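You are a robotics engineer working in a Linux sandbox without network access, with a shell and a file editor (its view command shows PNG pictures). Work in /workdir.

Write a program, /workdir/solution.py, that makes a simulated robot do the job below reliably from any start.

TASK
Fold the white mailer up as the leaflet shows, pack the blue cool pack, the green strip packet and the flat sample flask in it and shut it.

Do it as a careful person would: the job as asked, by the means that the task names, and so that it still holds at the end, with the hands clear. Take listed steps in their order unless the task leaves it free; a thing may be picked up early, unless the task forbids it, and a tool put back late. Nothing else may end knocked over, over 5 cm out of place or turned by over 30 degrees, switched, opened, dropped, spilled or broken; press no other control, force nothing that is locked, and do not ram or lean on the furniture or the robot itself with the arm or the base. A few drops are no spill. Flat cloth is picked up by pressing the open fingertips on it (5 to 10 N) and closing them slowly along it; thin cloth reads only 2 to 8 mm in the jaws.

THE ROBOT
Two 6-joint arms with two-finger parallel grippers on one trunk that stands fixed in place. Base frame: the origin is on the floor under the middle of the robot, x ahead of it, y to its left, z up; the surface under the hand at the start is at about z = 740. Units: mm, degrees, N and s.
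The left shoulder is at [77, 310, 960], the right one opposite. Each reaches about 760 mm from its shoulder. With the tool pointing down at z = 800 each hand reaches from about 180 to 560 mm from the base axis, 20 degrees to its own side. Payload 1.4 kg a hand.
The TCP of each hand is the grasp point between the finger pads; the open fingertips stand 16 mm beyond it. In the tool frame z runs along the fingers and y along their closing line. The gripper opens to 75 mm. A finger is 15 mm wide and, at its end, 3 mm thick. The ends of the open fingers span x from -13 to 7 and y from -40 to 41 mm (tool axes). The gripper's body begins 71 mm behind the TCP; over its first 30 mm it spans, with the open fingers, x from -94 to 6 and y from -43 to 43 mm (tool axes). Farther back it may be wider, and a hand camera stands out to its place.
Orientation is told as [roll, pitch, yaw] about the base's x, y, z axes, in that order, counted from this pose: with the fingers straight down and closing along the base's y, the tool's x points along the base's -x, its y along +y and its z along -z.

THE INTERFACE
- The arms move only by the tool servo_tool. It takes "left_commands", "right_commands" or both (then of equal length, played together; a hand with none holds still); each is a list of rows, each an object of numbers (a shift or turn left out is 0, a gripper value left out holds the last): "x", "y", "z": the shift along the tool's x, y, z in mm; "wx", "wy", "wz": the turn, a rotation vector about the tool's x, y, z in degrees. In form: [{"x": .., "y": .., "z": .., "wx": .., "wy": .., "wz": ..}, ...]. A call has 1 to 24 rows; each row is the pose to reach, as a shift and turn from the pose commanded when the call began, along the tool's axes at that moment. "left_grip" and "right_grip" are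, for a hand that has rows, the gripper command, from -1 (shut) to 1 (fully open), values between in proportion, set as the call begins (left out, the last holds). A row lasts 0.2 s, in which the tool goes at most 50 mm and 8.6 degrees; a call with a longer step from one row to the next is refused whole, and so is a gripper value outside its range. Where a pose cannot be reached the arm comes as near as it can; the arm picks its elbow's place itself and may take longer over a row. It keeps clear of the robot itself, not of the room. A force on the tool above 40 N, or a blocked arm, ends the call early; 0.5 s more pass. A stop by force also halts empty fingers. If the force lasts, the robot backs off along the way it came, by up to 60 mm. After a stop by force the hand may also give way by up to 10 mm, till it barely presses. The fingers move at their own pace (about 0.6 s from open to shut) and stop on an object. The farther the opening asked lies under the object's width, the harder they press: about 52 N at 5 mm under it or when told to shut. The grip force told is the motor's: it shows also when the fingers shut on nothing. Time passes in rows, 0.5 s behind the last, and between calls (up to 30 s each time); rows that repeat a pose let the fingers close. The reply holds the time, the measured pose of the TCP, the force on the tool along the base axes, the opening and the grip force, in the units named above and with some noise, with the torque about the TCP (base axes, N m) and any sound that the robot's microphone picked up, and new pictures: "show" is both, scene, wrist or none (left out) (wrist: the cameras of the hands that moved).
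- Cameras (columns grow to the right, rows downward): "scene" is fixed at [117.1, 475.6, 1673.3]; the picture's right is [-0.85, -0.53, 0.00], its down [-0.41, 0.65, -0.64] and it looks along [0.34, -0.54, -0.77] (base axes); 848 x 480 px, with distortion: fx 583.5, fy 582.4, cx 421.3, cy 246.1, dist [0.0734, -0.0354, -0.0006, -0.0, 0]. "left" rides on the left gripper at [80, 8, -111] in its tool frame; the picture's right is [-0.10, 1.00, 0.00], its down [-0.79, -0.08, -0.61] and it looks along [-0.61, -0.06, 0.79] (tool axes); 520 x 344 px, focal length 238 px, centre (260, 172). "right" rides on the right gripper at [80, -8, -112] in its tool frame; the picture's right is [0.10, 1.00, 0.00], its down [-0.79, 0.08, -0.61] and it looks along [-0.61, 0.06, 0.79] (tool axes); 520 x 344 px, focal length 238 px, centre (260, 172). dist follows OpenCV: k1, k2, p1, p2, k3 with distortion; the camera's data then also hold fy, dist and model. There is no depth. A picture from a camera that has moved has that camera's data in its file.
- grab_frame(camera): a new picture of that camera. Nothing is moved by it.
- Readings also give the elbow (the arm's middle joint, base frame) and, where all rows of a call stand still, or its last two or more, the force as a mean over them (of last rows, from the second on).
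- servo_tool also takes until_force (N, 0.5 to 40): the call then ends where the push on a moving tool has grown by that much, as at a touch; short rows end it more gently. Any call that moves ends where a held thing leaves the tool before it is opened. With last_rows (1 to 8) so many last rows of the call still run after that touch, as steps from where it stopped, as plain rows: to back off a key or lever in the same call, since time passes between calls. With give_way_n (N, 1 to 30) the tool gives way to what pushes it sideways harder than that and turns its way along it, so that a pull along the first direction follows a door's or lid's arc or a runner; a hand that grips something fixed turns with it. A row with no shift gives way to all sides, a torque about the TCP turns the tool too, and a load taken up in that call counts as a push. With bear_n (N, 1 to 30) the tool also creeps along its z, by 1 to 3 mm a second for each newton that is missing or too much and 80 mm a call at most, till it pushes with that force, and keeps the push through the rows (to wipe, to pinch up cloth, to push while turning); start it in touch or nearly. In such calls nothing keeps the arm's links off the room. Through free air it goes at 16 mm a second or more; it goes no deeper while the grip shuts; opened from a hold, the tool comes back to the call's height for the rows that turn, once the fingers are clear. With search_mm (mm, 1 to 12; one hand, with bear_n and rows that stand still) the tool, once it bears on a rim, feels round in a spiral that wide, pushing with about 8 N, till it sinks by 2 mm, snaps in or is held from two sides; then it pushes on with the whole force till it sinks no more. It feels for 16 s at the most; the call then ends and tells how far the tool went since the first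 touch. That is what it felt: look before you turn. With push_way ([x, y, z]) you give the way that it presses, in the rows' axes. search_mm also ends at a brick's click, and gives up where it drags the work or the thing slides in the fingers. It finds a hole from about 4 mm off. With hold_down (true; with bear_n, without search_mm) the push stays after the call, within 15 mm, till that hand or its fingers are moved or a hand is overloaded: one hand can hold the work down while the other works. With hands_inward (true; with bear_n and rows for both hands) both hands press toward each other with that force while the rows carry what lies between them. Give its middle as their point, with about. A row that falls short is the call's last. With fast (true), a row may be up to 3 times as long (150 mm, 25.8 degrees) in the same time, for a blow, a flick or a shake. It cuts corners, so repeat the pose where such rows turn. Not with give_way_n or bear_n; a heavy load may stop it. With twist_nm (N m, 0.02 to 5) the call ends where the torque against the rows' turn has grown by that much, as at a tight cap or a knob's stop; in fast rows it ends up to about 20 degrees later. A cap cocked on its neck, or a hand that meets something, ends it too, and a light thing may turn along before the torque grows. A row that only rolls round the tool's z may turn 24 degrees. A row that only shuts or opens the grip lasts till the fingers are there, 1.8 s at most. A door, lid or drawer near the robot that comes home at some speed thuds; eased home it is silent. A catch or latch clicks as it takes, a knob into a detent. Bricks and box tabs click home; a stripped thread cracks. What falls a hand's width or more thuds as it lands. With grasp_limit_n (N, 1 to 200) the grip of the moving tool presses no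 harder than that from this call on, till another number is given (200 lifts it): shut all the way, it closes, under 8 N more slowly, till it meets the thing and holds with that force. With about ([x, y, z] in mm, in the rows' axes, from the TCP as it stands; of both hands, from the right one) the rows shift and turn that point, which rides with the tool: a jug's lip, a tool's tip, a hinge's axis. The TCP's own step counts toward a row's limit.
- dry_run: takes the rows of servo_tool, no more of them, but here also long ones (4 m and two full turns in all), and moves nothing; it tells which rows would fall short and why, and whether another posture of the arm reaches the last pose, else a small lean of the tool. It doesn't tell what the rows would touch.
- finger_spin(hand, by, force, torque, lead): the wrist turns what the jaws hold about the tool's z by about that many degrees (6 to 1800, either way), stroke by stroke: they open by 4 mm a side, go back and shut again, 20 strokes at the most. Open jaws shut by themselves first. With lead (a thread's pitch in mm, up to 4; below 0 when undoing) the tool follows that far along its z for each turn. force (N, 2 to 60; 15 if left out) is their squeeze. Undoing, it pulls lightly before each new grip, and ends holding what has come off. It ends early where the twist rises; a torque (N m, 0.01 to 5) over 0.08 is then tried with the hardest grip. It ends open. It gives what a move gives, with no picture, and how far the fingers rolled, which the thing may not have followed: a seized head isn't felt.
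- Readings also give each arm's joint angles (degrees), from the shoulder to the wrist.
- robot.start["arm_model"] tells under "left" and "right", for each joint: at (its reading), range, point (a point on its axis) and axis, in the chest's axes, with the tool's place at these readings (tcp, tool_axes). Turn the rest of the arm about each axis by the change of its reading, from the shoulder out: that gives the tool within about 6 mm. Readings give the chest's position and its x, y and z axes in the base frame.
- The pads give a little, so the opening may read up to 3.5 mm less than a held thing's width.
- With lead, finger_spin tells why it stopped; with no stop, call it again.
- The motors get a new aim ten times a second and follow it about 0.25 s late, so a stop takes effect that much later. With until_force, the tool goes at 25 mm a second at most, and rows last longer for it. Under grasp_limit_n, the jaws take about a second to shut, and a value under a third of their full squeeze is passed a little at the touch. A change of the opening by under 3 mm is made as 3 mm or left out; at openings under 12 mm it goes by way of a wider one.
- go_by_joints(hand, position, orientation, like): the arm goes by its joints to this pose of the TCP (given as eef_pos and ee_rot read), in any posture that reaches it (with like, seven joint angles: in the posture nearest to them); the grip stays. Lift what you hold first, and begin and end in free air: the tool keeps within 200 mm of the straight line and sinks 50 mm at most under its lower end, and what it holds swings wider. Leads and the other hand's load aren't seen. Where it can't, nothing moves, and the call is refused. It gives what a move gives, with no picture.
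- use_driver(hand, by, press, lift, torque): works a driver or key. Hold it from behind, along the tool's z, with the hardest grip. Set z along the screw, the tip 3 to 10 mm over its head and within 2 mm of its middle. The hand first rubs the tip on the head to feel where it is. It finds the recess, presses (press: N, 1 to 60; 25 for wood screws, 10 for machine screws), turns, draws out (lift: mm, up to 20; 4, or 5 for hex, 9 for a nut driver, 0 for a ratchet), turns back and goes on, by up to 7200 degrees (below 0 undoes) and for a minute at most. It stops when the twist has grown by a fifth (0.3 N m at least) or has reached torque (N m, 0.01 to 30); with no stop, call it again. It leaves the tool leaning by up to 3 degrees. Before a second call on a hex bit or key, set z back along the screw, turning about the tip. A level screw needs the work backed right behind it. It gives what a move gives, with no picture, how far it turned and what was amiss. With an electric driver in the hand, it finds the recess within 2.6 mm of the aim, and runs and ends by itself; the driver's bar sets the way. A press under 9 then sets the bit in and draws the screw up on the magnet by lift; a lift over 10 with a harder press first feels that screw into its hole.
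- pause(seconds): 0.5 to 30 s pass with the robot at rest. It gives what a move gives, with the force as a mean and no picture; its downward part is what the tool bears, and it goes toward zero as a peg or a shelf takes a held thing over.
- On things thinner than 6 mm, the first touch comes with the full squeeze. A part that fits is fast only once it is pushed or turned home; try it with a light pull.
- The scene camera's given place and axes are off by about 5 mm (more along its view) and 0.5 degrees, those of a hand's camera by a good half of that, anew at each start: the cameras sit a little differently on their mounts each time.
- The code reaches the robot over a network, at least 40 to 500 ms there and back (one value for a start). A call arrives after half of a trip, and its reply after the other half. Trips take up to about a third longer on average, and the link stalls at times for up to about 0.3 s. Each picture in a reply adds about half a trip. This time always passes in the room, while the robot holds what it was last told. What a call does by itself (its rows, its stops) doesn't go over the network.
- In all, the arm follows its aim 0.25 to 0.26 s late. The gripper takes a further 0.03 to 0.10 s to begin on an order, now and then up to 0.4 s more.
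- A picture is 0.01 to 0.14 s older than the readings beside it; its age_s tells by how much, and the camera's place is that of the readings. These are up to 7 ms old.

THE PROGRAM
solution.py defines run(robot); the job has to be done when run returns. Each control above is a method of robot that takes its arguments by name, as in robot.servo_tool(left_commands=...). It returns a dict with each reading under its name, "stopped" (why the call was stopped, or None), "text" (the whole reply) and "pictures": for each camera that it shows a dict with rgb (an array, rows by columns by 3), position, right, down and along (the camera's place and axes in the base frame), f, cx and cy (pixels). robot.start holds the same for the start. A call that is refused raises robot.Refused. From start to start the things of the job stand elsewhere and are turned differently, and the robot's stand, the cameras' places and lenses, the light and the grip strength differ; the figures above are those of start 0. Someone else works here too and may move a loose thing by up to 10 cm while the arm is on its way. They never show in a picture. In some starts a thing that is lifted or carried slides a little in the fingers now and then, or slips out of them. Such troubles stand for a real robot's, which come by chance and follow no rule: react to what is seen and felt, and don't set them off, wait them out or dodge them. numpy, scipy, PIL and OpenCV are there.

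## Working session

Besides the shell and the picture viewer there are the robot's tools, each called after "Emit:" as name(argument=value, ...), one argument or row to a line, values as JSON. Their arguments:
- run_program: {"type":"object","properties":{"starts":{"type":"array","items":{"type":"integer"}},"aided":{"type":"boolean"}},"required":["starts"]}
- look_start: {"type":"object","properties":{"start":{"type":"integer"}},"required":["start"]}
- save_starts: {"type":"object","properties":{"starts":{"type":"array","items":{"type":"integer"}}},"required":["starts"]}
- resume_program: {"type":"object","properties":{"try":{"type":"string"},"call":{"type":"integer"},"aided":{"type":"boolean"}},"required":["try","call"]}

Start 0 reads:
t: 0.0
left_eef_pos: [274.7, 448.7, 980.0]
left_ee_rot: [0.3, 0.2, 0.1]
left_ft_force: [0.8, -0.2, -0.6]
left_ft_torque: [0.02, 0.06, 0.03]
left_width: 75.0
left_grip_force: 0.1
left_joint angles: [-29.7, 5.7, 0.0, 98.6, 75.7, 90.3, -29.6]
left_elbow: [100.1, 323.0, 1223.0]
right_eef_pos: [308.1, -126.1, 951.9]
right_ee_rot: [0.6, -0.2, 0.2]
right_ft_force: [0.2, 0.4, 0.4]
right_ft_torque: [0.01, 0.0, -0.01]
right_width: 75.0
right_grip_force: 0.1
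right_joint angles: [30.6, 14.7, 0.0, 94.3, 70.6, 89.6, 30.4]
right_elbow: [134.9, -256.1, 1215.1]
chest position: [-0.1, -0.0, 960.0]
chest axes: [[1.0, -0.0002, 0.0], [0.0002, 1.0, 0.0], [0.0, 0.0, 1.0]]
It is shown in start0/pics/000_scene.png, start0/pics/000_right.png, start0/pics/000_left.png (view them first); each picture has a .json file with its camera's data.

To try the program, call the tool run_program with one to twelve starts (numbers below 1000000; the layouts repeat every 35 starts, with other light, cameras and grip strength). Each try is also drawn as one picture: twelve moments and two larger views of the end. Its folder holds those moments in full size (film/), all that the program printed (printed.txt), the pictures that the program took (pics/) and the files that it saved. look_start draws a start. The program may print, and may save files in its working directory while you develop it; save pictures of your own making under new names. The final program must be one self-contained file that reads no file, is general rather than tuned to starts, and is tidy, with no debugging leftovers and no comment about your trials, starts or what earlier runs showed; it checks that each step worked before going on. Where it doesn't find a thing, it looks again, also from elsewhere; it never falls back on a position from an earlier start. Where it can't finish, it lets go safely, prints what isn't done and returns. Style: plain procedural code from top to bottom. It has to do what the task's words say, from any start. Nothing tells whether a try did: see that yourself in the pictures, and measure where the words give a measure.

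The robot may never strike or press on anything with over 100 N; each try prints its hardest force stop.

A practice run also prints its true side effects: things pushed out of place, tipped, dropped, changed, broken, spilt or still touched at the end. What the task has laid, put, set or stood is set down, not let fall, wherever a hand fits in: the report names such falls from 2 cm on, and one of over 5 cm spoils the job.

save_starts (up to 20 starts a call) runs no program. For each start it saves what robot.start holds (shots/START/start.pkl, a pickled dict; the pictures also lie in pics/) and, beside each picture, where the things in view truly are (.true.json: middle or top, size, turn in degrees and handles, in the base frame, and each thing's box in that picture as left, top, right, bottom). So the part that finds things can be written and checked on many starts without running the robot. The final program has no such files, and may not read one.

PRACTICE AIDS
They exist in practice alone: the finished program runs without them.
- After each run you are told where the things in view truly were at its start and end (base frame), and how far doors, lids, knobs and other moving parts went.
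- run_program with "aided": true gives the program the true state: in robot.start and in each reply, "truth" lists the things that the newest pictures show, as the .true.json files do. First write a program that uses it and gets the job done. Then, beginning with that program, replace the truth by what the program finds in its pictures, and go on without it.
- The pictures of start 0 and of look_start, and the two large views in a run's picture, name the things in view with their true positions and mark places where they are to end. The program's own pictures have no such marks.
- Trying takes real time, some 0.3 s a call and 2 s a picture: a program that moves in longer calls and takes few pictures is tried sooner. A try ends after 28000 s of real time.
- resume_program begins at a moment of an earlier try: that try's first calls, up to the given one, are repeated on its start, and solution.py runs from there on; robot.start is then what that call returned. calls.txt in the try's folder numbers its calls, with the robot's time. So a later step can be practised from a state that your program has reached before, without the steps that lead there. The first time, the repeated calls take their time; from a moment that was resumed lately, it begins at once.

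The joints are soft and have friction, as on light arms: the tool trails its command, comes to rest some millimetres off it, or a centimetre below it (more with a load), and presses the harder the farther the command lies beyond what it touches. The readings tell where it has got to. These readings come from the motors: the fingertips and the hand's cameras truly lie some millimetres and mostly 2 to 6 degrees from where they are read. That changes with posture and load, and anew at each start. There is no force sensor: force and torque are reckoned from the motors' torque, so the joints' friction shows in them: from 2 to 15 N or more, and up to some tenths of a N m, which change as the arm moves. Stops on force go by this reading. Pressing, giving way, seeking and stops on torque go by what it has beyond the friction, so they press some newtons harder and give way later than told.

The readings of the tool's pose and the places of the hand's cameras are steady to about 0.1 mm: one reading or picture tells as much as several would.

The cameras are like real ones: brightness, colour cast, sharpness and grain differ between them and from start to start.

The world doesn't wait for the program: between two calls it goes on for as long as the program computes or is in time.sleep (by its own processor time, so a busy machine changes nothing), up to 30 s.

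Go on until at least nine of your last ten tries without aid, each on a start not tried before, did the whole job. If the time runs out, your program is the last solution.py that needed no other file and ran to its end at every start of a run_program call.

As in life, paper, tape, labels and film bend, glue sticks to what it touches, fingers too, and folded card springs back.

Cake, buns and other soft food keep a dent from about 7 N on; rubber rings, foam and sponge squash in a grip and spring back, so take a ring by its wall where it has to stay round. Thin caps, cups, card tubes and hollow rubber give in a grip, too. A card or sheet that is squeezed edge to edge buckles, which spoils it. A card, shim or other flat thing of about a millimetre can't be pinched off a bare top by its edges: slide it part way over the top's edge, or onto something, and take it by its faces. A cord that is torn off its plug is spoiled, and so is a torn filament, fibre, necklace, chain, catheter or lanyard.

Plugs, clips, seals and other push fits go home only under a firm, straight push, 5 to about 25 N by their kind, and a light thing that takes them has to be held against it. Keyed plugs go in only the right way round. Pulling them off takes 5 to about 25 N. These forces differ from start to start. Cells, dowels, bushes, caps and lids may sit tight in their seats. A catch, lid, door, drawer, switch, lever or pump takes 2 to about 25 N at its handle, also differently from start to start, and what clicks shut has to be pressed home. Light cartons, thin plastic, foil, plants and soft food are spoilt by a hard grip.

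```bash
cd /workdir; ls -laR . | head -50; cat start0/pics/*.json; nproc; free -g; python3 -c "import cv2, scipy, numpy; print(cv2.__version__, scipy.__version__, numpy.__version__)"
```

```text
.:
total 16
drwxr-xr-x  4 agent agent 4096 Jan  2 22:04 .
drwxr-xr-x 22 root  root  4096 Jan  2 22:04 ..
drwxr-xr-x  2 agent agent 4096 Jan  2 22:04 pics
drwxr-xr-x  3 agent agent 4096 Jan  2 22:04 start0

./pics:
total 8
drwxr-xr-x 2 agent agent 4096 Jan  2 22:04 .
drwxr-xr-x 4 agent agent 4096 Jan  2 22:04 ..

./start0:
total 12
drwxr-xr-x 3 agent agent 4096 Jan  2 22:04 .
drwxr-xr-x 4 agent agent 4096 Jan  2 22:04 ..
drwxr-xr-x 2 agent agent 4096 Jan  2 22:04 pics

./start0/pics:
total 1144
drwxr-xr-x 2 agent agent   4096 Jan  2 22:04 .
drwxr-xr-x 3 agent agent   4096 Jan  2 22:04 ..
-rw-r--r-- 1 agent agent    197 Jan  1  1970 000_left.json
-rw-r--r-- 1 agent agent 262002 Jan  1  1970 000_left.png
-rw-r--r-- 1 agent agent    195 Jan  1  1970 000_right.json
-rw-r--r-- 1 agent agent 253605 Jan  1  1970 000_right.png
-rw-r--r-- 1 agent agent    272 Jan  1  1970 000_scene.json
-rw-r--r-- 1 agent agent 633611 Jan  1  1970 000_scene.png
{"position": [196.6, 454.4, 1091.9], "right": [0.0952, 0.9954, 0.0049], "down": [0.7893, -0.0785, 0.6089], "along": [0.6066, -0.0541, -0.7932], "f": 238.1, "cx": 260.0, "cy": 172.0, "age_s": 0.045}{"position": [227.8, -135.4, 1063.9], "right": [-0.1007, 0.9949, 0.011], "down": [0.7852, 0.0726, 0.615], "along": [0.6111, 0.0706, -0.7884], "f": 238.1, "cx": 260.0, "cy": 172.0, "age_s": 0.026}{"position": [117.1, 475.6, 1673.3], "right": [-0.846, -0.5331, 0.0], "down": [-0.409, 0.6491, -0.6413], "along": [0.3419, -0.5426, -0.7673], "f": 583.5, "cx": 421.3, "cy": 246.1, "fy": 582.4, "dist": [0.0734, -0.0354, -0.0006, -0.0, 0], "model": "radial", "age_s":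 0.022}2
               total        used        free      shared  buff/cache   available
Mem:               3           0           3           0           0           3
Swap:              0           0           0
4.12.0 1.16.1 2.3.5
```

View /workdir/start0/pics/000_scene.png

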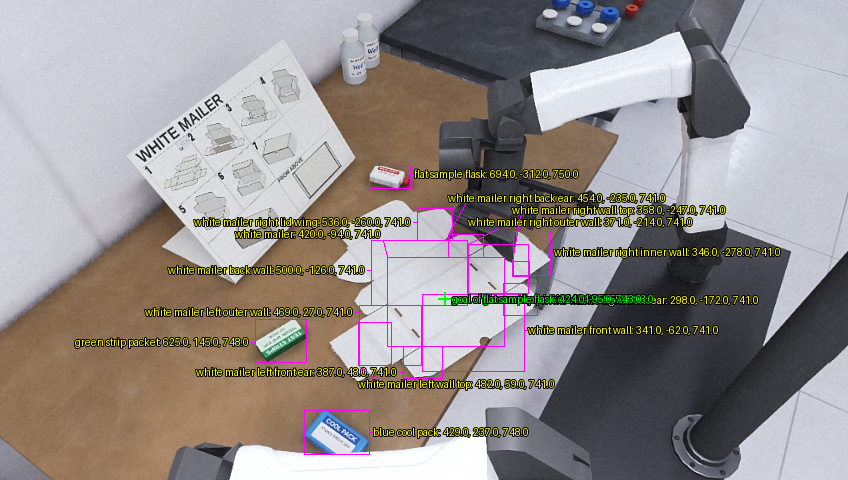

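View /workdir/start0/pics/000_right.png

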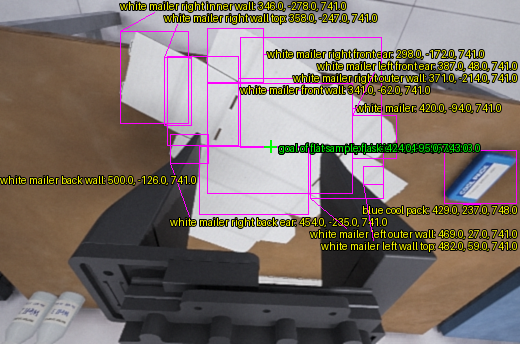

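View /workdir/start0/pics/000_left.png

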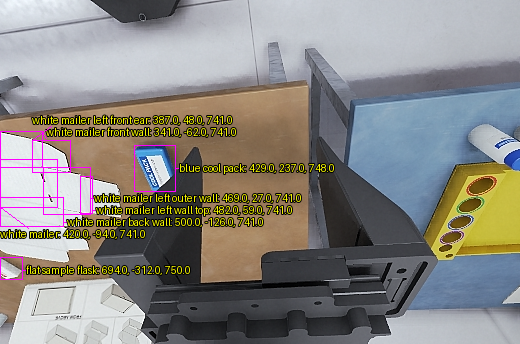

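Emit:
save_starts(
  starts=[0,1,2,3,4,5,6,7,8,9,10,11,12,13,14,15,16,17,18,19],
)

```text
shots/0: start.pkl, pics/000_scene.true.json, pics/000_right.true.json, pics/000_left.true.json
shots/1: start.pkl, pics/000_scene.true.json, pics/000_right.true.json, pics/000_left.true.json
shots/2: start.pkl, pics/000_scene.true.json, pics/000_right.true.json, pics/000_left.true.json
shots/3: start.pkl, pics/000_scene.true.json, pics/000_right.true.json, pics/000_left.true.json
shots/4: start.pkl, pics/000_scene.true.json, pics/000_right.true.json, pics/000_left.true.json
shots/5: start.pkl, pics/000_scene.true.json, pics/000_right.true.json, pics/000_left.true.json
shots/6: start.pkl, pics/000_scene.true.json, pics/000_right.true.json, pics/000_left.true.json
shots/7: start.pkl, pics/000_scene.true.json, pics/000_right.true.json, pics/000_left.true.json
shots/8: start.pkl, pics/000_scene.true.json, pics/000_right.true.json, pics/000_left.true.json
shots/9: start.pkl, pics/000_scene.true.json, pics/000_right.true.json, pics/000_left.true.json
shots/10: start.pkl, pics/000_scene.true.json, pics/000_right.true.json, pics/000_left.true.json
shots/11: start.pkl, pics/000_scene.true.json, pics/000_right.true.json, pics/000_left.true.json
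shots/12: start.pkl, pics/000_scene.true.json, pics/000_right.true.json, pics/000_left.true.json
shots/13: start.pkl, pics/000_scene.true.json, pics/000_right.true.json, pics/000_left.true.json
shots/14: start.pkl, pics/000_scene.true.json, pics/000_right.true.json, pics/000_left.true.json
shots/15: start.pkl, pics/000_scene.true.json, pics/000_right.true.json, pics/000_left.true.json
shots/16: start.pkl, pics/000_scene.true.json, pics/000_right.true.json, pics/000_left.true.json
shots/17: start.pkl, pics/000_scene.true.json, pics/000_right.true.json, pics/000_left.true.json
shots/18: start.pkl, pics/000_scene.true.json, pics/000_right.true.json, pics/000_left.true.json
shots/19: start.pkl, pics/000_scene.true.json, pics/000_right.true.json, pics/000_left.true.json
```

```bash
cd /workdir; ls shots/0 shots/0/pics; cat shots/0/pics/000_scene.true.json; python3 -c "
import pickle
d=pickle.load(open('shots/0/start.pkl','rb'))
for k,v in d.items():
    if k=='pictures':
        for c,p in v.items(): print(c,{a:(b.shape if hasattr(b,'shape') and b.ndim>1 else b) for a,b in p.items()})
    else: print(k,repr(v))
"
```

```text
shots/0:
pics
start.pkl

shots/0/pics:
000_left.json
000_left.png
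000_left.true.json
000_right.json
000_right.png
000_right.true.json
000_scene.json
000_scene.png
000_scene.true.json
{"time_s": 0.0, "things": [{"name": "white mailer", "centre": [420.0, -94.0, 741.0], "size": [196.0, 108.0, 3.0], "yaw": -112.0, "tilt": 0, "foot_top_z": [740.0, 743.0], "box": [387, 257, 504, 346]}, {"name": "blue cool pack", "centre": [429.0, 237.0, 748.0], "size": [95.0, 52.0, 17.0], "yaw": 178.0, "tilt": 0, "foot_top_z": [740.0, 757.0], "box": [304, 410, 369, 454]}, {"name": "white mailer inside", "top": [424.0, -95.0, 743.0], "size": [152.0, 81.0], "yaw": -112.0}, {"name": "green strip packet", "centre": [625.0, 145.0, 748.0], "size": [80.0, 40.0, 17.0], "yaw": 70.0, "tilt": 0, "foot_top_z": [740.0, 757.0], "box": [255, 319, 306, 362]}, {"name": "flat sample flask", "centre": [694.0, -312.0, 750.0], "size": [90.0, 42.0, 20.0], "yaw": -169.0, "tilt": 0, "foot_top_z": [740.0, 760.0], "box": [369, 165, 410, 188]}, {"name": "white mailer right front ear", "centre": [298.0, -172.0, 741.0], "handles": [[294.0, -191.0, 741.0]], "moves": "turns", "axis": [-0.93, 0.37, 0.0], "pivot": [305.0, -150.0, 741.0], "now": -0.0, "shut_open": [90.0, 0.0], "box": [503, 283, 537, 315]}, {"name": "white mailer front wall", "centre": [341.0, -62.0, 741.0], "moves": "turns", "axis": [0.37, 0.93, 0.0], "pivot": [370.0, -74.0, 741.0], "now": 0.0, "shut_open": [90.0, 0.0], "box": [422, 294, 524, 371]}, {"name": "white mailer right outer wall", "centre": [371.0, -214.0, 741.0], "moves": "turns", "axis": [-0.93, 0.37, 0.0], "pivot": [383.0, -185.0, 741.0], "now": -0.0, "shut_open": [90.0, 0.0], "box": [468, 244, 528, 293]}, {"name": "white mailer right wall top", "centre": [358.0, -247.0, 741.0], "moves": "turns", "axis": [-0.93, 0.37, 0.0], "pivot": [360.0, -243.0, 741.0], "now":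 0.0, "shut_open": [90.0, 0.0], "box": [512, 261, 529, 276]}, {"name": "white mailer right inner wall", "centre": [346.0, -278.0, 741.0], "handles": [[337.0, -300.0, 741.0]], "moves": "turns", "axis": [-0.93, 0.37, 0.0], "pivot": [357.0, -250.0, 741.0], "now": 0.0, "shut_open": [90.0, 0.0], "box": [513, 231, 550, 275]}, {"name": "white mailer right back ear", "centre": [454.0, -235.0, 741.0], "handles": [[443.0, -251.0, 741.0]], "moves": "turns", "axis": [-0.93, 0.37, 0.0], "pivot": [465.0, -214.0, 741.0], "now": 0.0, "shut_open": [90.0, 0.0], "box": [448, 234, 483, 257]}, {"name": "white mailer back wall", "centre": [500.0, -126.0, 741.0], "moves": "turns", "axis": [-0.37, -0.93, 0.0], "pivot": [470.0, -114.0, 741.0], "now": -0.0, "shut_open": [90.0, 0.0], "box": [371, 240, 467, 305]}, {"name": "white mailer left front ear", "centre": [387.0, 48.0, 741.0], "handles": [[397.0, 63.0, 741.0]], "moves": "turns", "axis": [0.93, -0.37, 0.0], "pivot": [376.0, 26.0, 741.0], "now": -0.0, "shut_open": [90.0, 0.0], "box": [403, 346, 442, 378]}, {"name": "white mailer left outer wall", "centre": [469.0, 27.0, 741.0], "moves": "turns", "axis": [0.93, -0.37, 0.0], "pivot": [457.0, -3.0, 741.0], "now": -0.0, "shut_open": [90.0, 0.0], "box": [359, 305, 421, 365]}, {"name": "white mailer left wall top", "centre": [482.0, 59.0, 741.0], "moves": "turns", "axis": [0.93, -0.37, 0.0], "pivot": [480.0, 56.0, 741.0], "now": 0.0, "shut_open": [90.0, 0.0], "box": [358, 322, 391, 365]}, {"name": "white mailer right lid wing", "centre": [536.0, -260.0, 741.0], "handles": [[537.0, -285.0, 741.0]], "moves": "turns", "axis": [-0.93, 0.37, 0.0], "pivot": [543.0, -237.0, 741.0], "now": 0.0, "shut_open": [90.0, 0.0], "box": [417, 208, 452, 240]}]}stopped None
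text 't: 0.0\nleft_eef_pos: [274.7, 448.7, 980.0]\nleft_ee_rot: [0.3, 0.2, 0.1]\nleft_ft_force: [0.8, -0.2, -0.6]\nleft_ft_torque: [0.02, 0.06, 0.03]\nleft_width: 75.0\nleft_grip_force: 0.1\nleft_joint angles: [-29.7, 5.7, 0.0, 98.6, 75.7, 90.3, -29.6]\nleft_elbow: [100.1, 323.0, 1223.0]\nright_eef_pos: [308.1, -126.1, 951.9]\nright_ee_rot: [0.6, -0.2, 0.2]\nright_ft_force: [0.2, 0.4, 0.4]\nright_ft_torque: [0.01, 0.0, -0.01]\nright_width: 75.0\nright_grip_force: 0.1\nright_joint angles: [30.6, 14.7, 0.0, 94.3, 70.6, 89.6, 30.4]\nright_elbow: [134.9, -256.1, 1215.1]\nchest position: [-0.1, -0.0, 960.0]\nchest axes: [[1.0, -0.0002, 0.0], [0.0002, 1.0, 0.0], [0.0, 0.0, 1.0]]'
t 0.0
left_eef_pos [274.7, 448.7, 980.0]
left_ee_rot [0.3, 0.2, 0.1]
left_ft_force [0.8, -0.2, -0.6]
left_ft_torque [0.02, 0.06, 0.03]
left_width 75.0
left_grip_force 0.1
left_joint angles [-29.7, 5.7, 0.0, 98.6, 75.7, 90.3, -29.6]
left_elbow [100.1, 323.0, 1223.0]
right_eef_pos [308.1, -126.1, 951.9]
right_ee_rot [0.6, -0.2, 0.2]
right_ft_force [0.2, 0.4, 0.4]
right_ft_torque [0.01, 0.0, -0.01]
right_width 75.0
right_grip_force 0.1
right_joint angles [30.6, 14.7, 0.0, 94.3, 70.6, 89.6, 30.4]
right_elbow [134.9, -256.1, 1215.1]
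chest position [-0.1, -0.0, 960.0]
chest axes [[1.0, -0.0002, 0.0], [0.0002, 1.0, 0.0], [0.0, 0.0, 1.0]]
scene {'position': array([ 117.1,  475.6, 1673.3]), 'right': array([-0.846 , -0.5331,  0.    ]), 'down': array([-0.409 ,  0.6491, -0.6413]), 'along': array([ 0.3419, -0.5426, -0.7673]), 'f': 583.5, 'cx': 421.3, 'cy': 246.1, 'fy': 582.4, 'dist': array([ 0.0734, -0.0354, -0.0006, -0.    ,  0.    ]), 'model': 'radial', 'age_s': 0.022, 'rgb': (480, 848, 3)}
right {'position': array([ 227.8, -135.4, 1063.9]), 'right': array([-0.1007,  0.9949,  0.011 ]), 'down': array([0.7852, 0.0726, 0.615 ]), 'along': array([ 0.6111,  0.0706, -0.7884]), 'f': 238.1, 'cx': 260.0, 'cy': 172.0, 'age_s': 0.026, 'rgb': (344, 520, 3)}
left {'position': array([ 196.6,  454.4, 1091.9]), 'right': array([0.0952, 0.9954, 0.0049]), 'down': array([ 0.7893, -0.0785,  0.6089]), 'along': array([ 0.6066, -0.0541, -0.7932]), 'f': 238.1, 'cx': 260.0, 'cy': 172.0, 'age_s': 0.045, 'rgb': (344, 520, 3)}
arm_model {'left': {'at': [-29.72, 5.71, 0.0, 98.59, 75.74, 90.34, -29.58], 'range': [[-148.0, 173.0], [-88.0, 118.0], [0.0, 0.0], [2.0, 175.0], [-88.0, 88.0], [2.0, 178.0], [-118.0, 118.0]], 'point': [[60.0, 300.0, -40.9], [77.4, 309.9, 0.0], [77.4, 309.9, 0.0], [100.2, 322.9, 262.7], [319.2, 448.0, 260.3], [353.5, 467.6, 186.3], [319.0, 448.1, 151.0]], 'axis': [[0.0, 0.0, -1.0], [-0.4958, 0.8684, 0.0], [0.0, 0.0, 0.0], [-0.4958, 0.8684, 0.0], [-0.4958, 0.8684, 0.0], [0.8684, 0.4958, -0.0008], [0.0037, -0.0048, 1.0]], 'slides': [False, False, False, False, False, False, False], 'tcp': [274.6, 448.7, 20.2], 'tool_axes': [[-1.0, -0.0025, 0.0037], [-0.0025, 1.0, 0.0048], [-0.0037, 0.0048, -1.0]]}, 'right': {'at': [30.6, 14.68, 0.0, 94.31, 70.56, 89.57, 30.4], 'range': [[-148.0, 173.0], [-88.0, 118.0], [0.0, 0.0],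 [2.0, 175.0], [-88.0, 88.0], [2.0, 178.0], [-118.0, 118.0]], 'point': [[60.0, -300.0, -40.9], [77.2, -289.8, 0.0], [77.2, -289.8, 0.0], [134.8, -255.7, 255.4], [351.0, -127.9, 232.4], [385.5, -107.5, 158.7], [351.6, -127.3, 123.1]], 'axis': [[0.0, 0.0, 1.0], [-0.509, 0.8608, 0.0], [0.0, 0.0, 0.0], [-0.509, 0.8608, 0.0], [-0.509, 0.8608, 0.0], [-0.8608, -0.509, -0.0078], [0.0029, 0.0104, -0.9999]], 'slides': [False, False, False, False, False, False, False], 'tcp': [308.0, -126.0, -8.0], 'tool_axes': [[-1.0, -0.0034, -0.003], [-0.0034, 0.9999, 0.0104], [0.0029, 0.0104, -0.9999]]}}
```

Emit:
save_starts(
  starts=[20,21,22,23,24,25,26,27,28,29,30,31,32,33,34],
)

```text
shots/20: start.pkl, pics/000_scene.true.json, pics/000_right.true.json, pics/000_left.true.json
shots/21: start.pkl, pics/000_scene.true.json, pics/000_right.true.json, pics/000_left.true.json
shots/22: start.pkl, pics/000_scene.true.json, pics/000_right.true.json, pics/000_left.true.json
shots/23: start.pkl, pics/000_scene.true.json, pics/000_right.true.json, pics/000_left.true.json
shots/24: start.pkl, pics/000_scene.true.json, pics/000_right.true.json, pics/000_left.true.json
shots/25: start.pkl, pics/000_scene.true.json, pics/000_right.true.json, pics/000_left.true.json
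shots/26: start.pkl, pics/000_scene.true.json, pics/000_right.true.json, pics/000_left.true.json
shots/27: start.pkl, pics/000_scene.true.json, pics/000_right.true.json, pics/000_left.true.json
shots/28: start.pkl, pics/000_scene.true.json, pics/000_right.true.json, pics/000_left.true.json
shots/29: start.pkl, pics/000_scene.true.json, pics/000_right.true.json, pics/000_left.true.json
shots/30: start.pkl, pics/000_scene.true.json, pics/000_right.true.json, pics/000_left.true.json
shots/31: start.pkl, pics/000_scene.true.json, pics/000_right.true.json, pics/000_left.true.json
shots/32: start.pkl, pics/000_scene.true.json, pics/000_right.true.json, pics/000_left.true.json
shots/33: start.pkl, pics/000_scene.true.json, pics/000_right.true.json, pics/000_left.true.json
shots/34: start.pkl, pics/000_scene.true.json, pics/000_right.true.json, pics/000_left.true.json
```

```bash
cd /workdir; mkdir -p dev; cat > dev/mont.py <<'E'
import sys, cv2, numpy as np
def mont(files, cols, out, scale=1.0, labels=None, crop=None):
    ims=[]
    for i,f in enumerate(files):
        im=cv2.imread(f) if isinstance(f,str) else f.copy()
        if crop: im=im[crop[1]:crop[3],crop[0]:crop[2]]
        im=cv2.resize(im,None,fx=scale,fy=scale,interpolation=cv2.INTER_AREA if scale<1 else cv2.INTER_CUBIC)
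        if labels: cv2.putText(im,str(labels[i]),(4,18),0,0.6,(0,0,255),2)
        ims.append(im)
    h=max(i.shape[0] for i in ims); w=max(i.shape[1] for i in ims)
    rows=(len(ims)+cols-1)//cols
    M=np.zeros((rows*h,cols*w,3),np.uint8)
    for i,im in enumerate(ims):
        M[(i//cols)*h:(i//cols)*h+im.shape[0],(i%cols)*w:(i%cols)*w+im.shape[1]]=im
    cv2.imwrite(out,M)
E
cd dev; python3 -c "
from mont import *
for k in range(3):
    r=list(range(k*12,min(35,k*12+12)))
    mont([f'../shots/{i}/pics/000_scene.png' for i in r],3,f'm{k}.png',0.75,r)
im=cv2.imread('../shots/0/pics/000_scene.png')
cv2.imwrite('z.png',cv2.resize(im[20:400,110:580],None,fx=3.5,fy=3.5,interpolation=cv2.INTER_CUBIC))
"
```

```text
(no output)
```

View /workdir/dev/z.png

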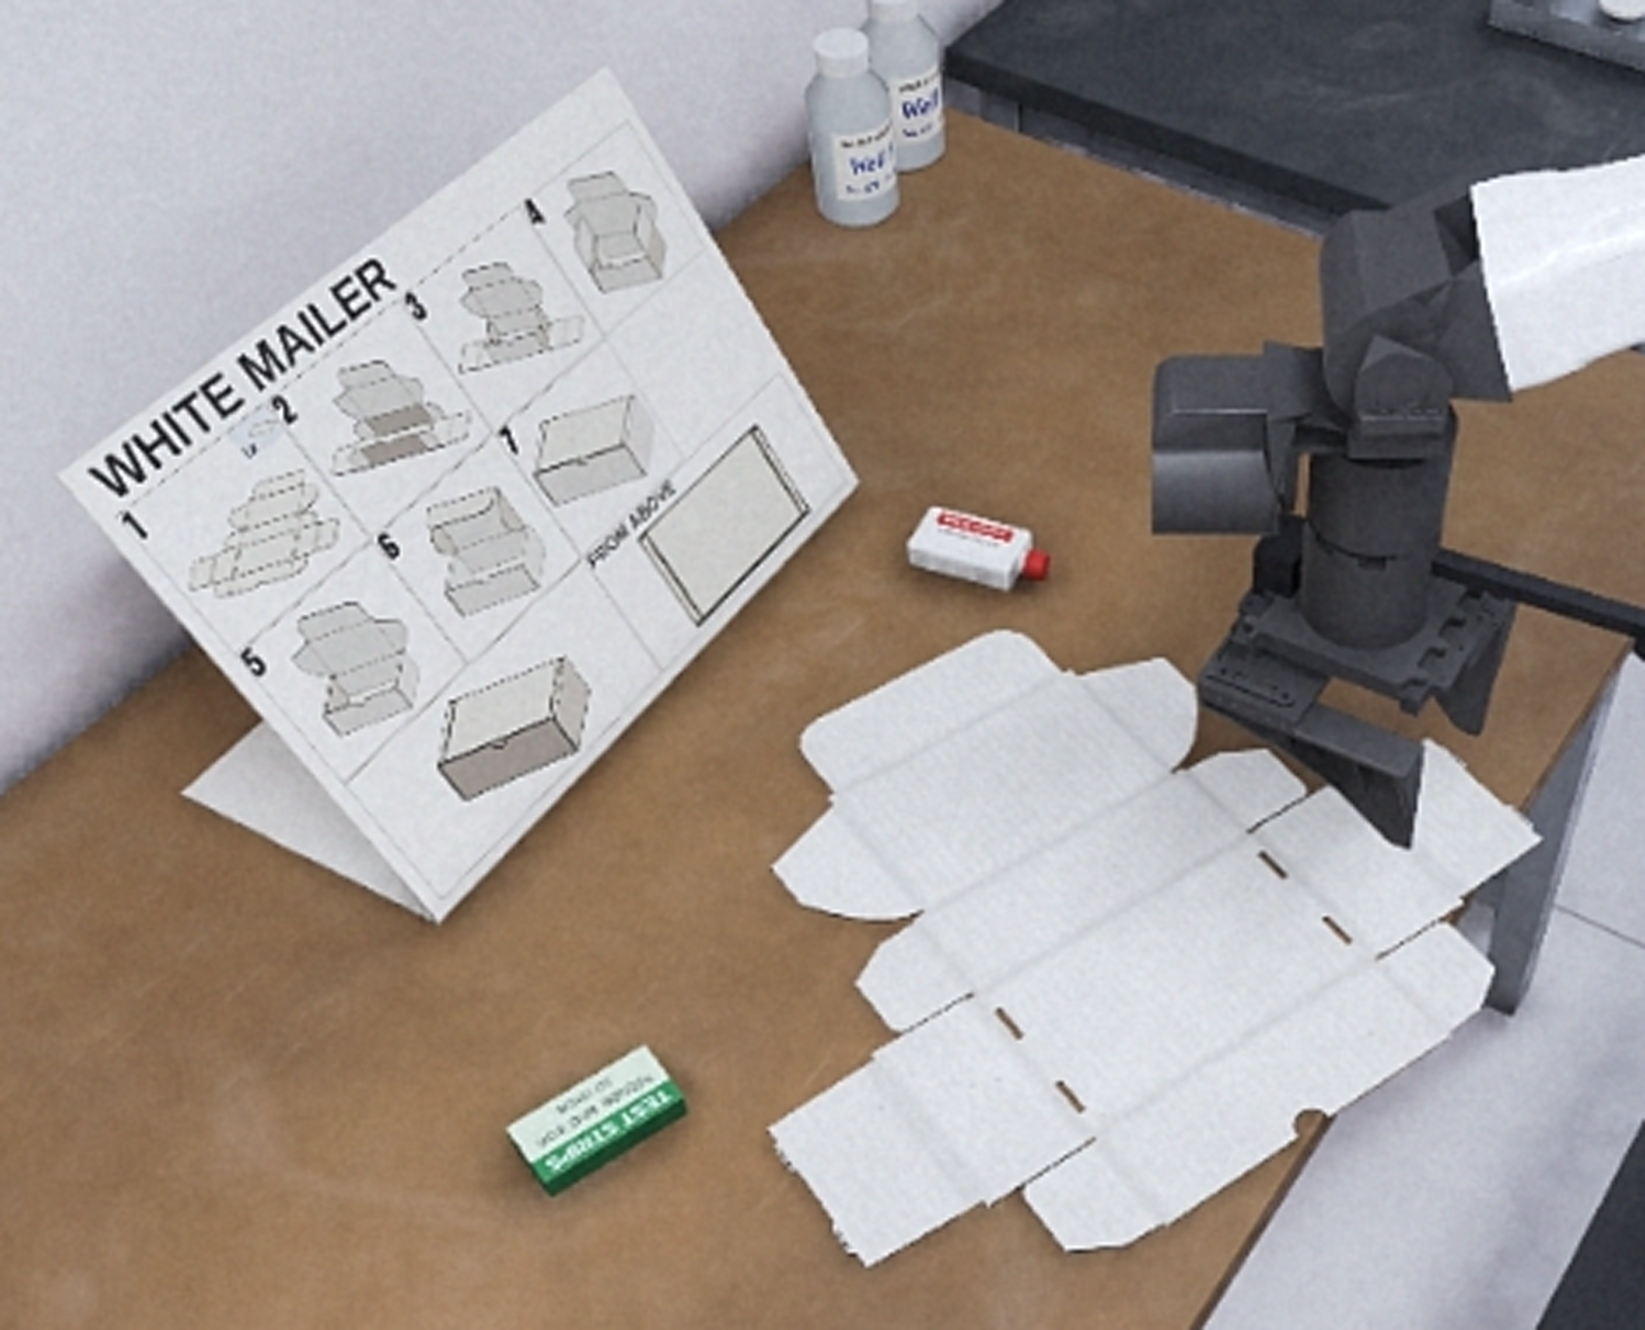

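View /workdir/dev/m0.png

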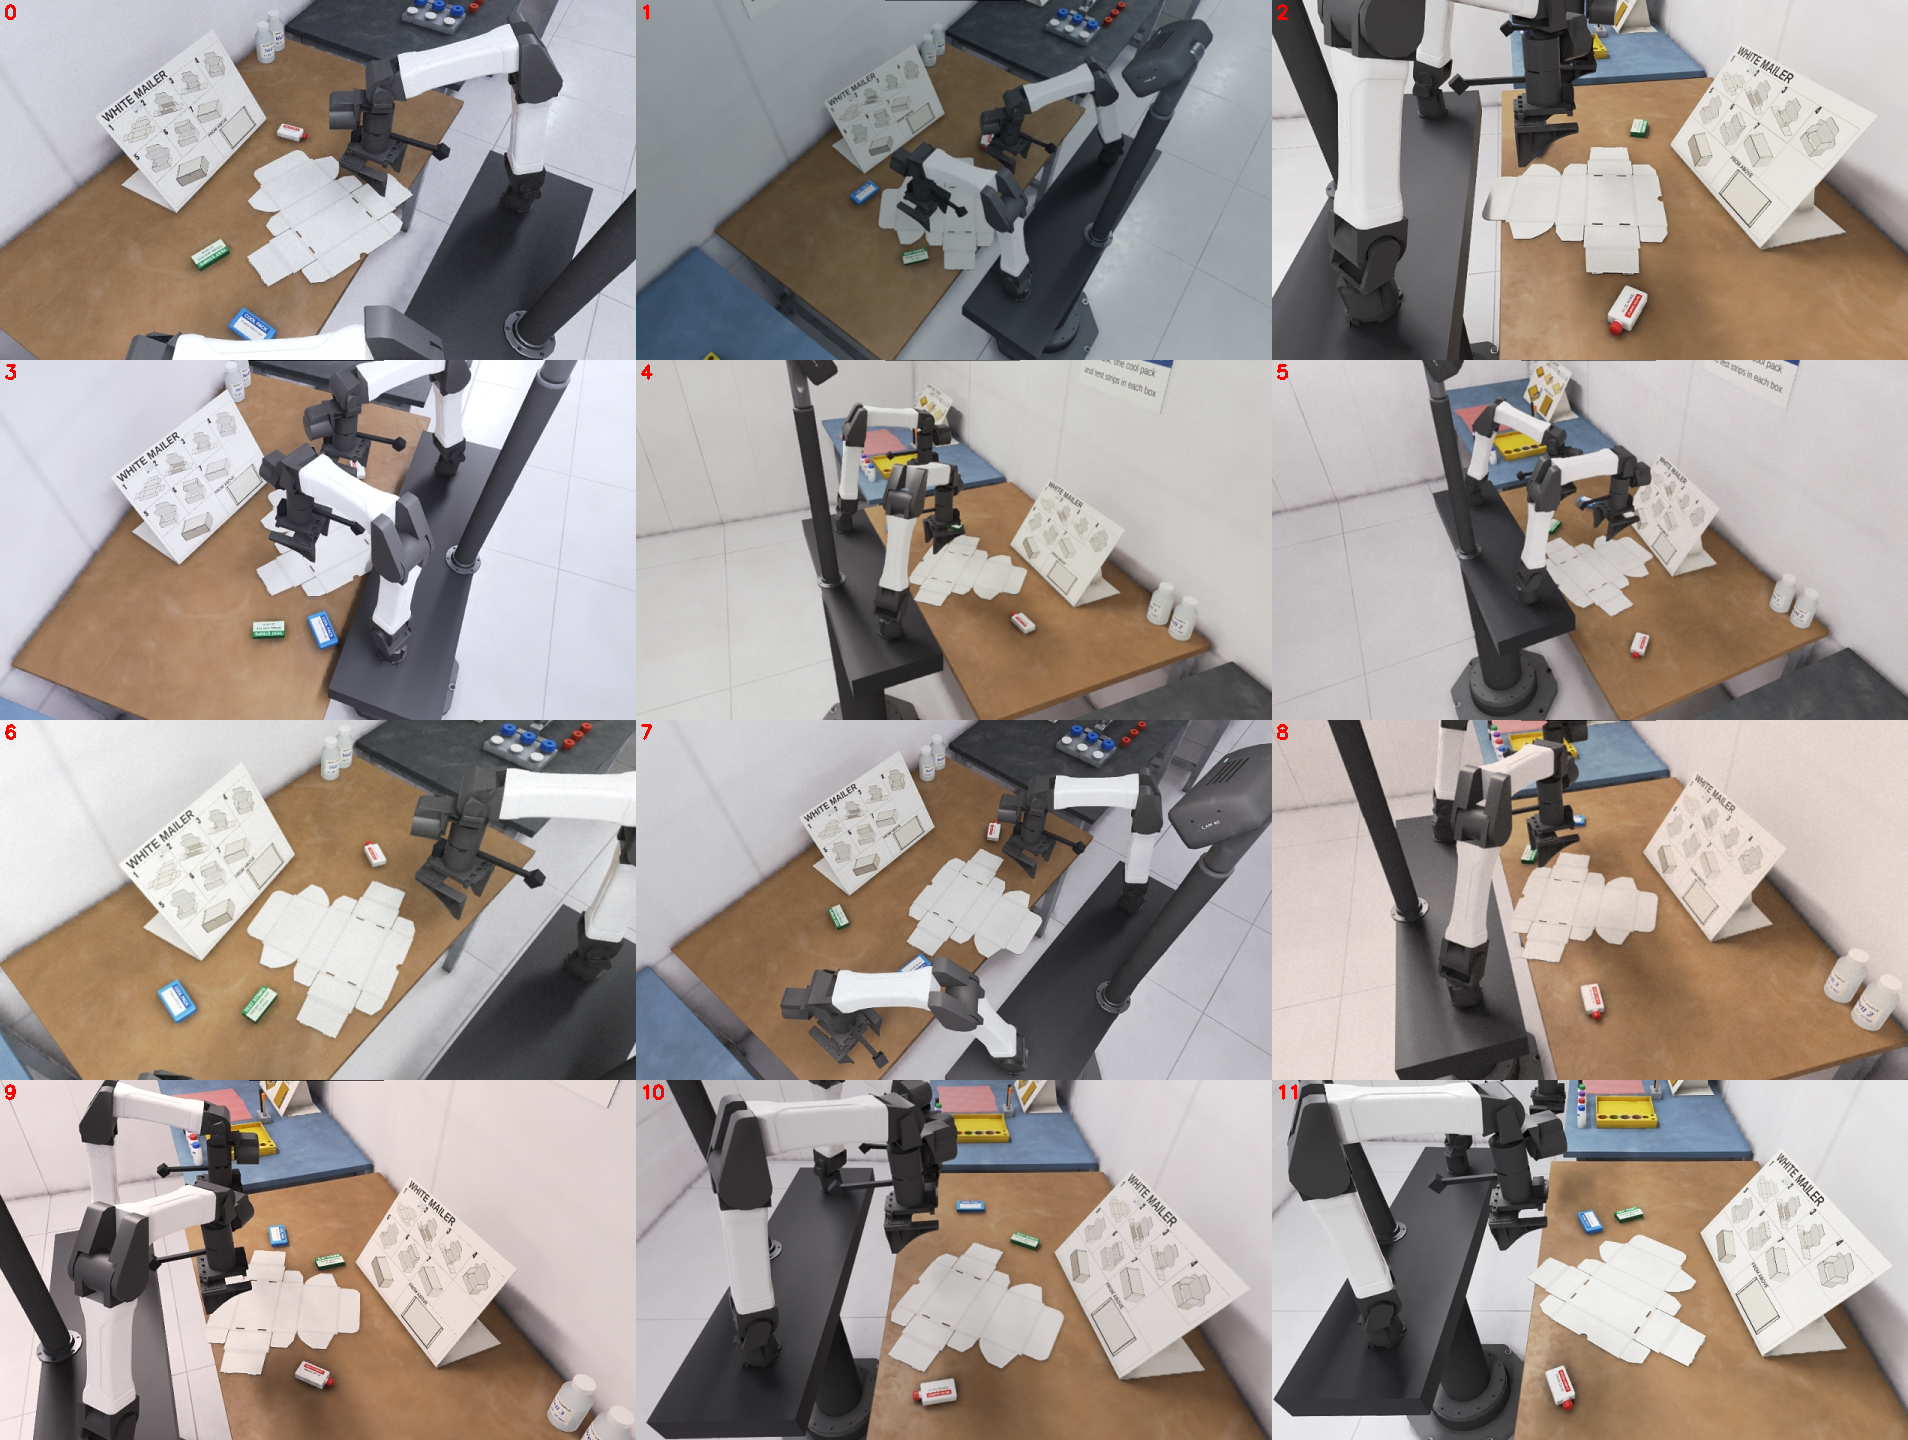

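View /workdir/dev/m1.png

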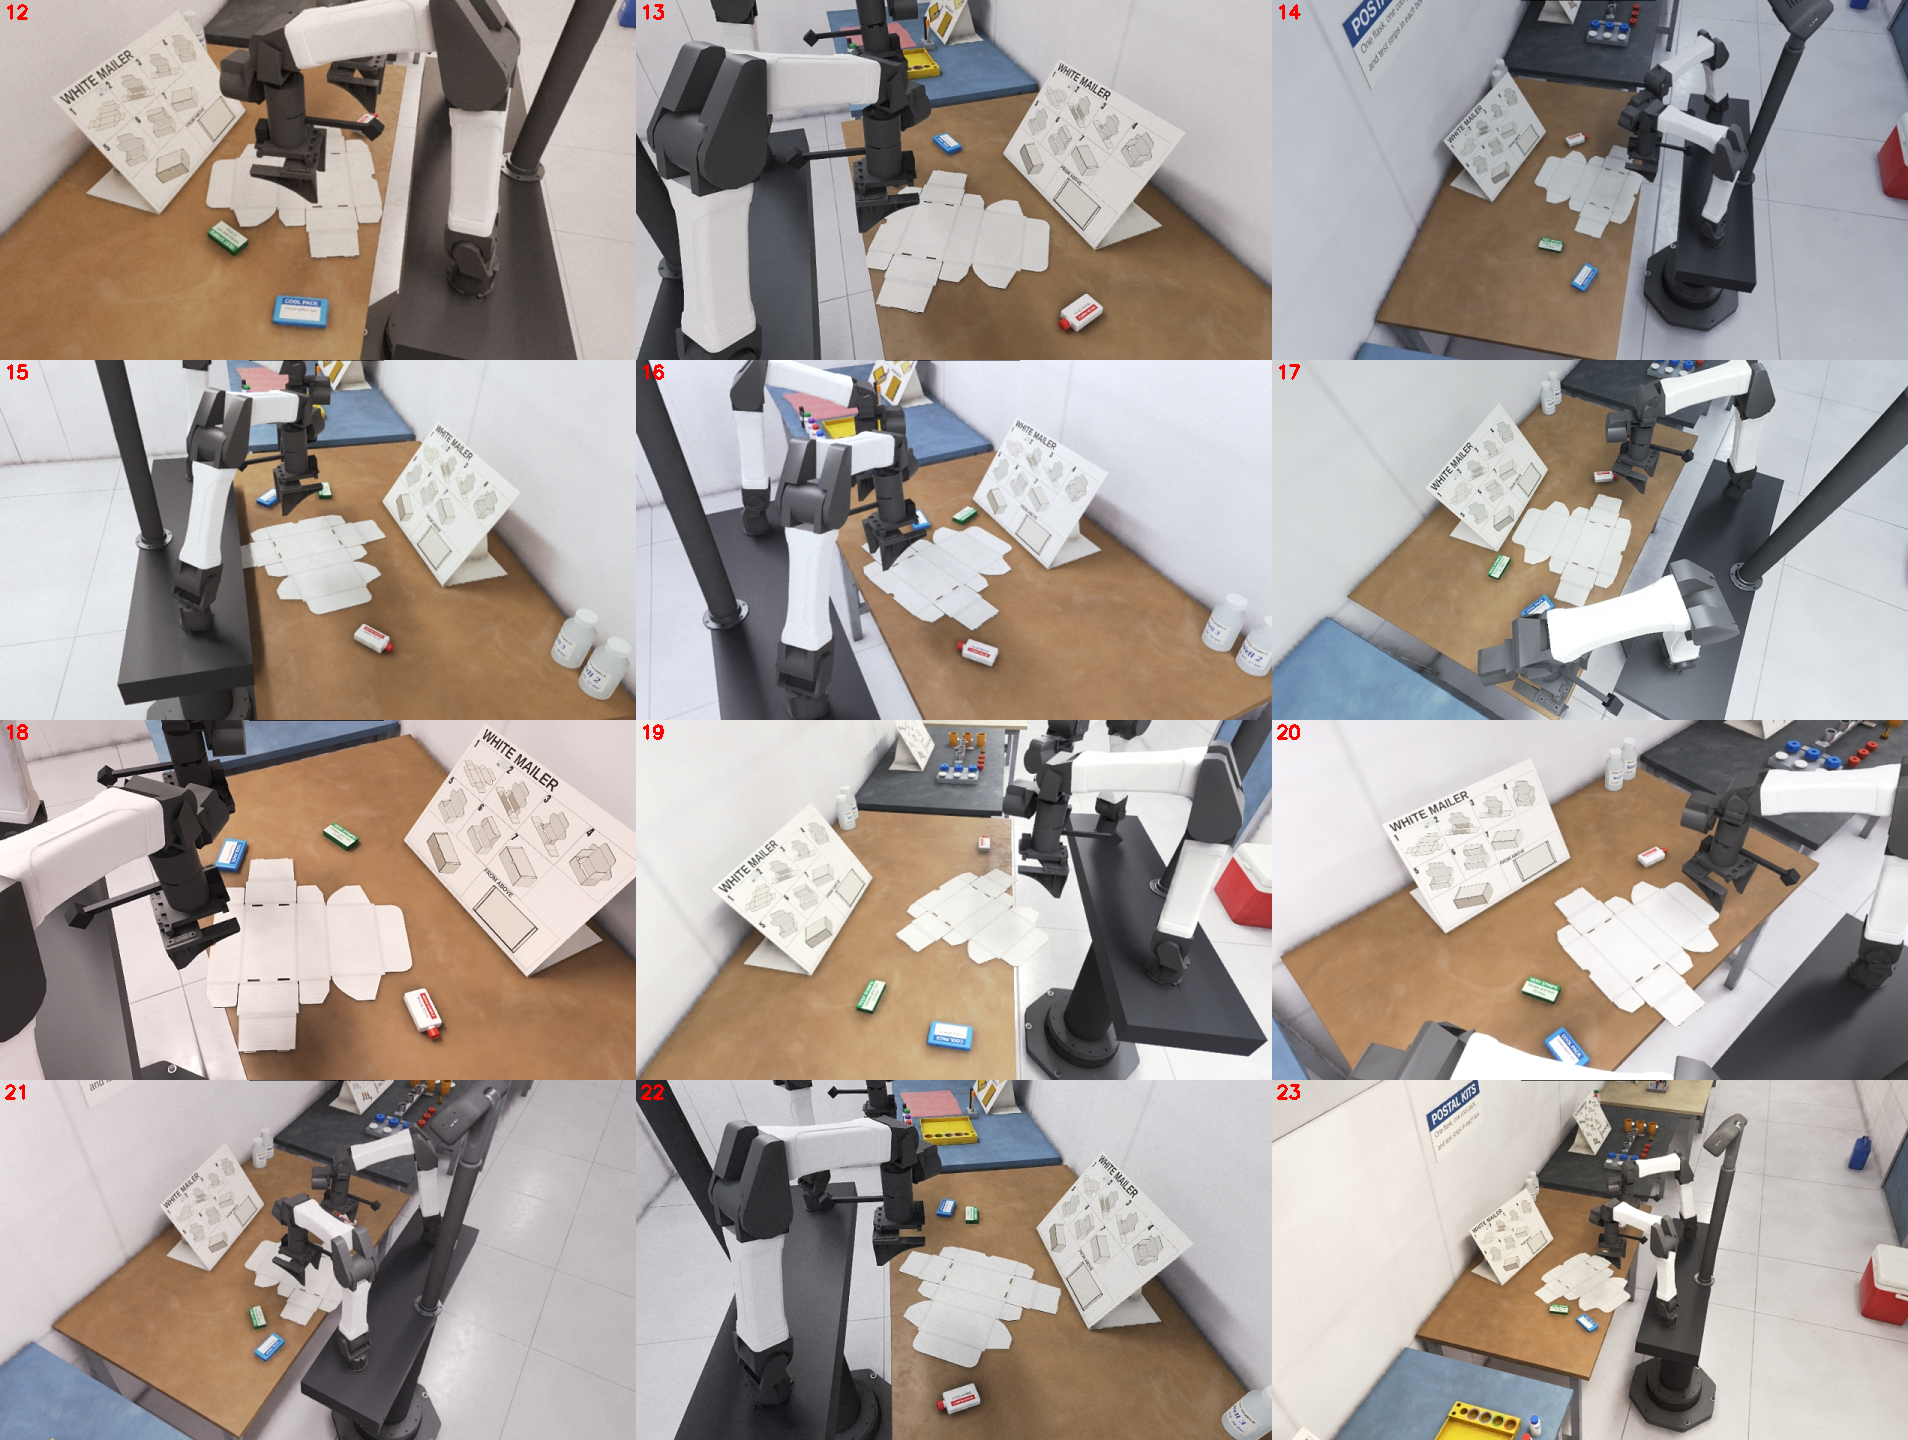

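```bash
cd /workdir; cat > dev/tr.py <<'E'
import json,pickle,numpy as np
def truth(i):
    T={}
    for c in ('scene','left','right'):
        for t in json.load(open(f'/workdir/shots/{i}/pics/000_{c}.true.json'))['things']:
            T.setdefault(t['name'],t)
    return T
def start(i): return pickle.load(open(f'/workdir/shots/{i}/start.pkl','rb'))
E
cd dev; python3 -c "
from tr import *
names=set()
for i in range(35):
    T=truth(i); names|=set(T)
    s=start(i)
    o=f'{i:2d} '
    for n in ['white mailer','blue cool pack','green strip packet','flat sample flask']:
        t=T.get(n)
        o+= ('%4d %4d y%4d %s|'%(t['centre'][0],t['centre'][1],t['yaw'],'x'.join('%d'%v for v in t['size'])) if t else '   --   |')
    print(o, np.round(s['pictures']['scene']['position']).astype(int), T.get('white mailer',{}).get('foot_top_z'))
print(sorted(names))
"
```

```text
 0  420  -94 y-112 196x108x3| 429  237 y 178 95x52x17| 625  145 y  70 80x40x17| 694 -312 y-169 90x42x20| [ 117  476 1673] [740.0, 743.0]
 1  395  110 y -55 196x108x3| 709  254 y -98 95x52x17| 406  349 y-130 80x40x17| 489 -204 y 113 90x42x20| [-106  866 2169] [740.0, 743.0]
 2  455   37 y  80 196x108x3| 306  298 y-115 95x52x17| 602  346 y-111 80x40x17| 416 -283 y-128 90x42x20| [ 283 -746 1332] [740.0, 743.0]
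 3  294    7 y-129 196x108x3| 237  263 y 132 95x52x17| 366  312 y  23 80x40x17| 329 -313 y -64 90x42x20| [  80  757 1911] [740.0, 743.0]
 4  394   80 y-132 196x108x3| 296  416 y  -9 95x52x17| 520  350 y -56 80x40x17| 484 -298 y  97 90x42x20| [ -171 -1288  1781] [740.0, 743.0]
 5  320 -156 y -80 196x108x3| 537  252 y 121 95x52x17| 326  151 y-141 80x40x17| 329 -542 y-136 90x42x20| [ -244 -1359  1929] [740.0, 743.0]
 6  469  -62 y -73 196x108x3| 675  328 y 172 95x52x17| 532  204 y -81 80x40x17| 645 -347 y -29 90x42x20| [ 137  434 1692] [740.0, 743.0]
 7  515  -50 y  97 196x108x3| 448  238 y  82 95x52x17| 761  259 y -21 80x40x17| 605 -370 y -60 90x42x20| [ -15  625 1975] [740.0, 743.0]
 8  343   58 y-116 196x108x3| 480  454 y -20 95x52x17| 303  295 y-115 80x40x17| 331 -315 y -95 90x42x20| [ 133 -960 1671] [740.0, 743.0]
 9  402  105 y-114 196x108x3| 536  377 y -99 95x52x17| 647  204 y  -1 80x40x17| 475 -175 y -46 90x42x20| [ 244 -828 1687] [740.0, 743.0]
10  430  -51 y-118 196x108x3| 491  363 y   0 95x52x17| 652  174 y -30 80x40x17| 389 -328 y-170 90x42x20| [ 428 -734 1487] [740.0, 743.0]
11  504 -131 y -35 196x108x3| 454  190 y 109 95x52x17| 575  226 y  23 80x40x17| 396 -358 y -68 90x42x20| [ 448 -764 1504] [740.0, 743.0]
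12  353   -3 y -74 196x108x3| 326  355 y-172 95x52x17| 515  226 y -27 80x40x17| 291 -236 y-113 90x42x20| [ 204  747 1452] [740.0, 743.0]
13  416   67 y-119 196x108x3| 559  408 y 104 95x52x17| 389  290 y-141 80x40x17| 624 -252 y-162 90x42x20| [ 263 -638 1428] [740.0, 743.0]
14  438   51 y -99 196x108x3| 451  452 y  69 95x52x17| 591  350 y 177 80x40x17| 603 -181 y-144 90x42x20| [ 304 1223 2194] [740.0, 743.0]
15  356   65 y-171 196x108x3| 279  321 y-135 95x52x17| 458  334 y  86 80x40x17| 443 -327 y -47 90x42x20| [  168 -1022  1597] [740.0, 743.0]
16  430   62 y -73 196x108x3| 516  318 y  86 95x52x17| 663  276 y-154 80x40x17| 430 -237 y 130 90x42x20| [  55 -873 1594] [740.0, 743.0]
17  425   38 y -82 196x108x3| 463  330 y-112 95x52x17| 657  262 y -84 80x40x17| 520 -272 y-148 90x42x20| [ 177  541 1644] [740.0, 743.0]
18  434   48 y-110 196x108x3| 429  306 y-122 95x52x17| 690  268 y -68 80x40x17| 636 -213 y -96 90x42x20| [ 300 -502 1548] [740.0, 743.0]
19  521    0 y  52 196x108x3| 504  442 y  -2 95x52x17| 706  363 y -98 80x40x17| 468 -361 y -88 90x42x20| [ 455  820 1482] [740.0, 743.0]
20  500  -54 y 174 196x108x3| 402  226 y 175 95x52x17| 549  171 y-155 80x40x17| 662 -361 y-101 90x42x20| [  98  451 1660] [740.0, 743.0]
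21  365  -31 y -84 196x108x3| 347  325 y  82 95x52x17| 449  249 y -41 80x40x17| 422 -344 y -16 90x42x20| [-209 1012 2062] [740.0, 743.0]
22  511   34 y 151 196x108x3| 467  399 y  70 95x52x17| 549  344 y-100 80x40x17| 399 -317 y-169 90x42x20| [ 339 -675 1480] [740.0, 743.0]
23  534   11 y  61 196x108x3| 399  300 y 146 95x52x17| 539  259 y-172 80x40x17| 454 -451 y -26 90x42x20| [ -15 1654 2273] [740.0, 743.0]
24  311   34 y -89 196x108x3| 307  365 y  22 95x52x17| 428  276 y  46 80x40x17| 335 -309 y   4 90x42x20| [-218 1079 2061] [740.0, 743.0]
25  423  -61 y   6 196x108x3| 232  287 y -71 95x52x17| 375  379 y-163 80x40x17| 476 -264 y  25 90x42x20| [ 206 -709 1387] [740.0, 743.0]
26  311   -5 y 144 196x108x3| 285  477 y  79 95x52x17| 481  416 y-172 80x40x17| 396 -304 y -10 90x42x20| [ 270 -948 1680] [740.0, 743.0]
27  361   37 y -91 196x108x3| 421  439 y  39 95x52x17| 592  240 y-155 80x40x17| 461 -242 y  96 90x42x20| [ 134 1067 1686] [740.0, 743.0]
28  405   18 y -80 196x108x3| 535  317 y 147 95x52x17| 355  341 y 129 80x40x17| 568 -223 y -14 90x42x20| [-122 1272 1791] [740.0, 743.0]
29  412   99 y -87 196x108x3| 550  395 y -17 95x52x17| 656  317 y-178 80x40x17| 646 -191 y 110 90x42x20| [ 275  822 1322] [740.0, 743.0]
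30  442  -31 y-125 196x108x3| 461  384 y 123 95x52x17| 673  236 y-112 80x40x17| 520 -358 y -56 90x42x20| [ 323  731 1475] [740.0, 743.0]
31  361  -77 y -91 196x108x3| 489  157 y 132 95x52x17| 405  282 y   7 80x40x17| 468 -433 y  13 90x42x20| [ -69 -171 2068] [740.0, 743.0]
32  366  -64 y -49 196x108x3| 511  259 y  53 95x52x17| 377  331 y 178 80x40x17| 344 -275 y -24 90x42x20| [  60  709 1404] [740.0, 743.0]
33  326  113 y-108 196x108x3| 261  358 y 136 95x52x17| 494  306 y  57 80x40x17| 412 -165 y  56 90x42x20| [-256 1100 2018] [740.0, 743.0]
34  377  -13 y-107 196x108x3| 367  416 y  72 95x52x17| 558  314 y  95 80x40x17| 503 -287 y 120 90x42x20| [ -26 1284 1965] [740.0, 743.0]
['blue cool pack', 'flat sample flask', 'green strip packet', 'white mailer', 'white mailer back wall', 'white mailer front wall', 'white mailer inside', 'white mailer left back ear', 'white mailer left front ear', 'white mailer left inner wall', 'white mailer left lid wing', 'white mailer left outer wall', 'white mailer left wall top', 'white mailer lid', 'white mailer right back ear', 'white mailer right front ear', 'white mailer right inner wall', 'white mailer right lid wing', 'white mailer right outer wall', 'white mailer right wall top', 'white mailer tuck flap']
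```

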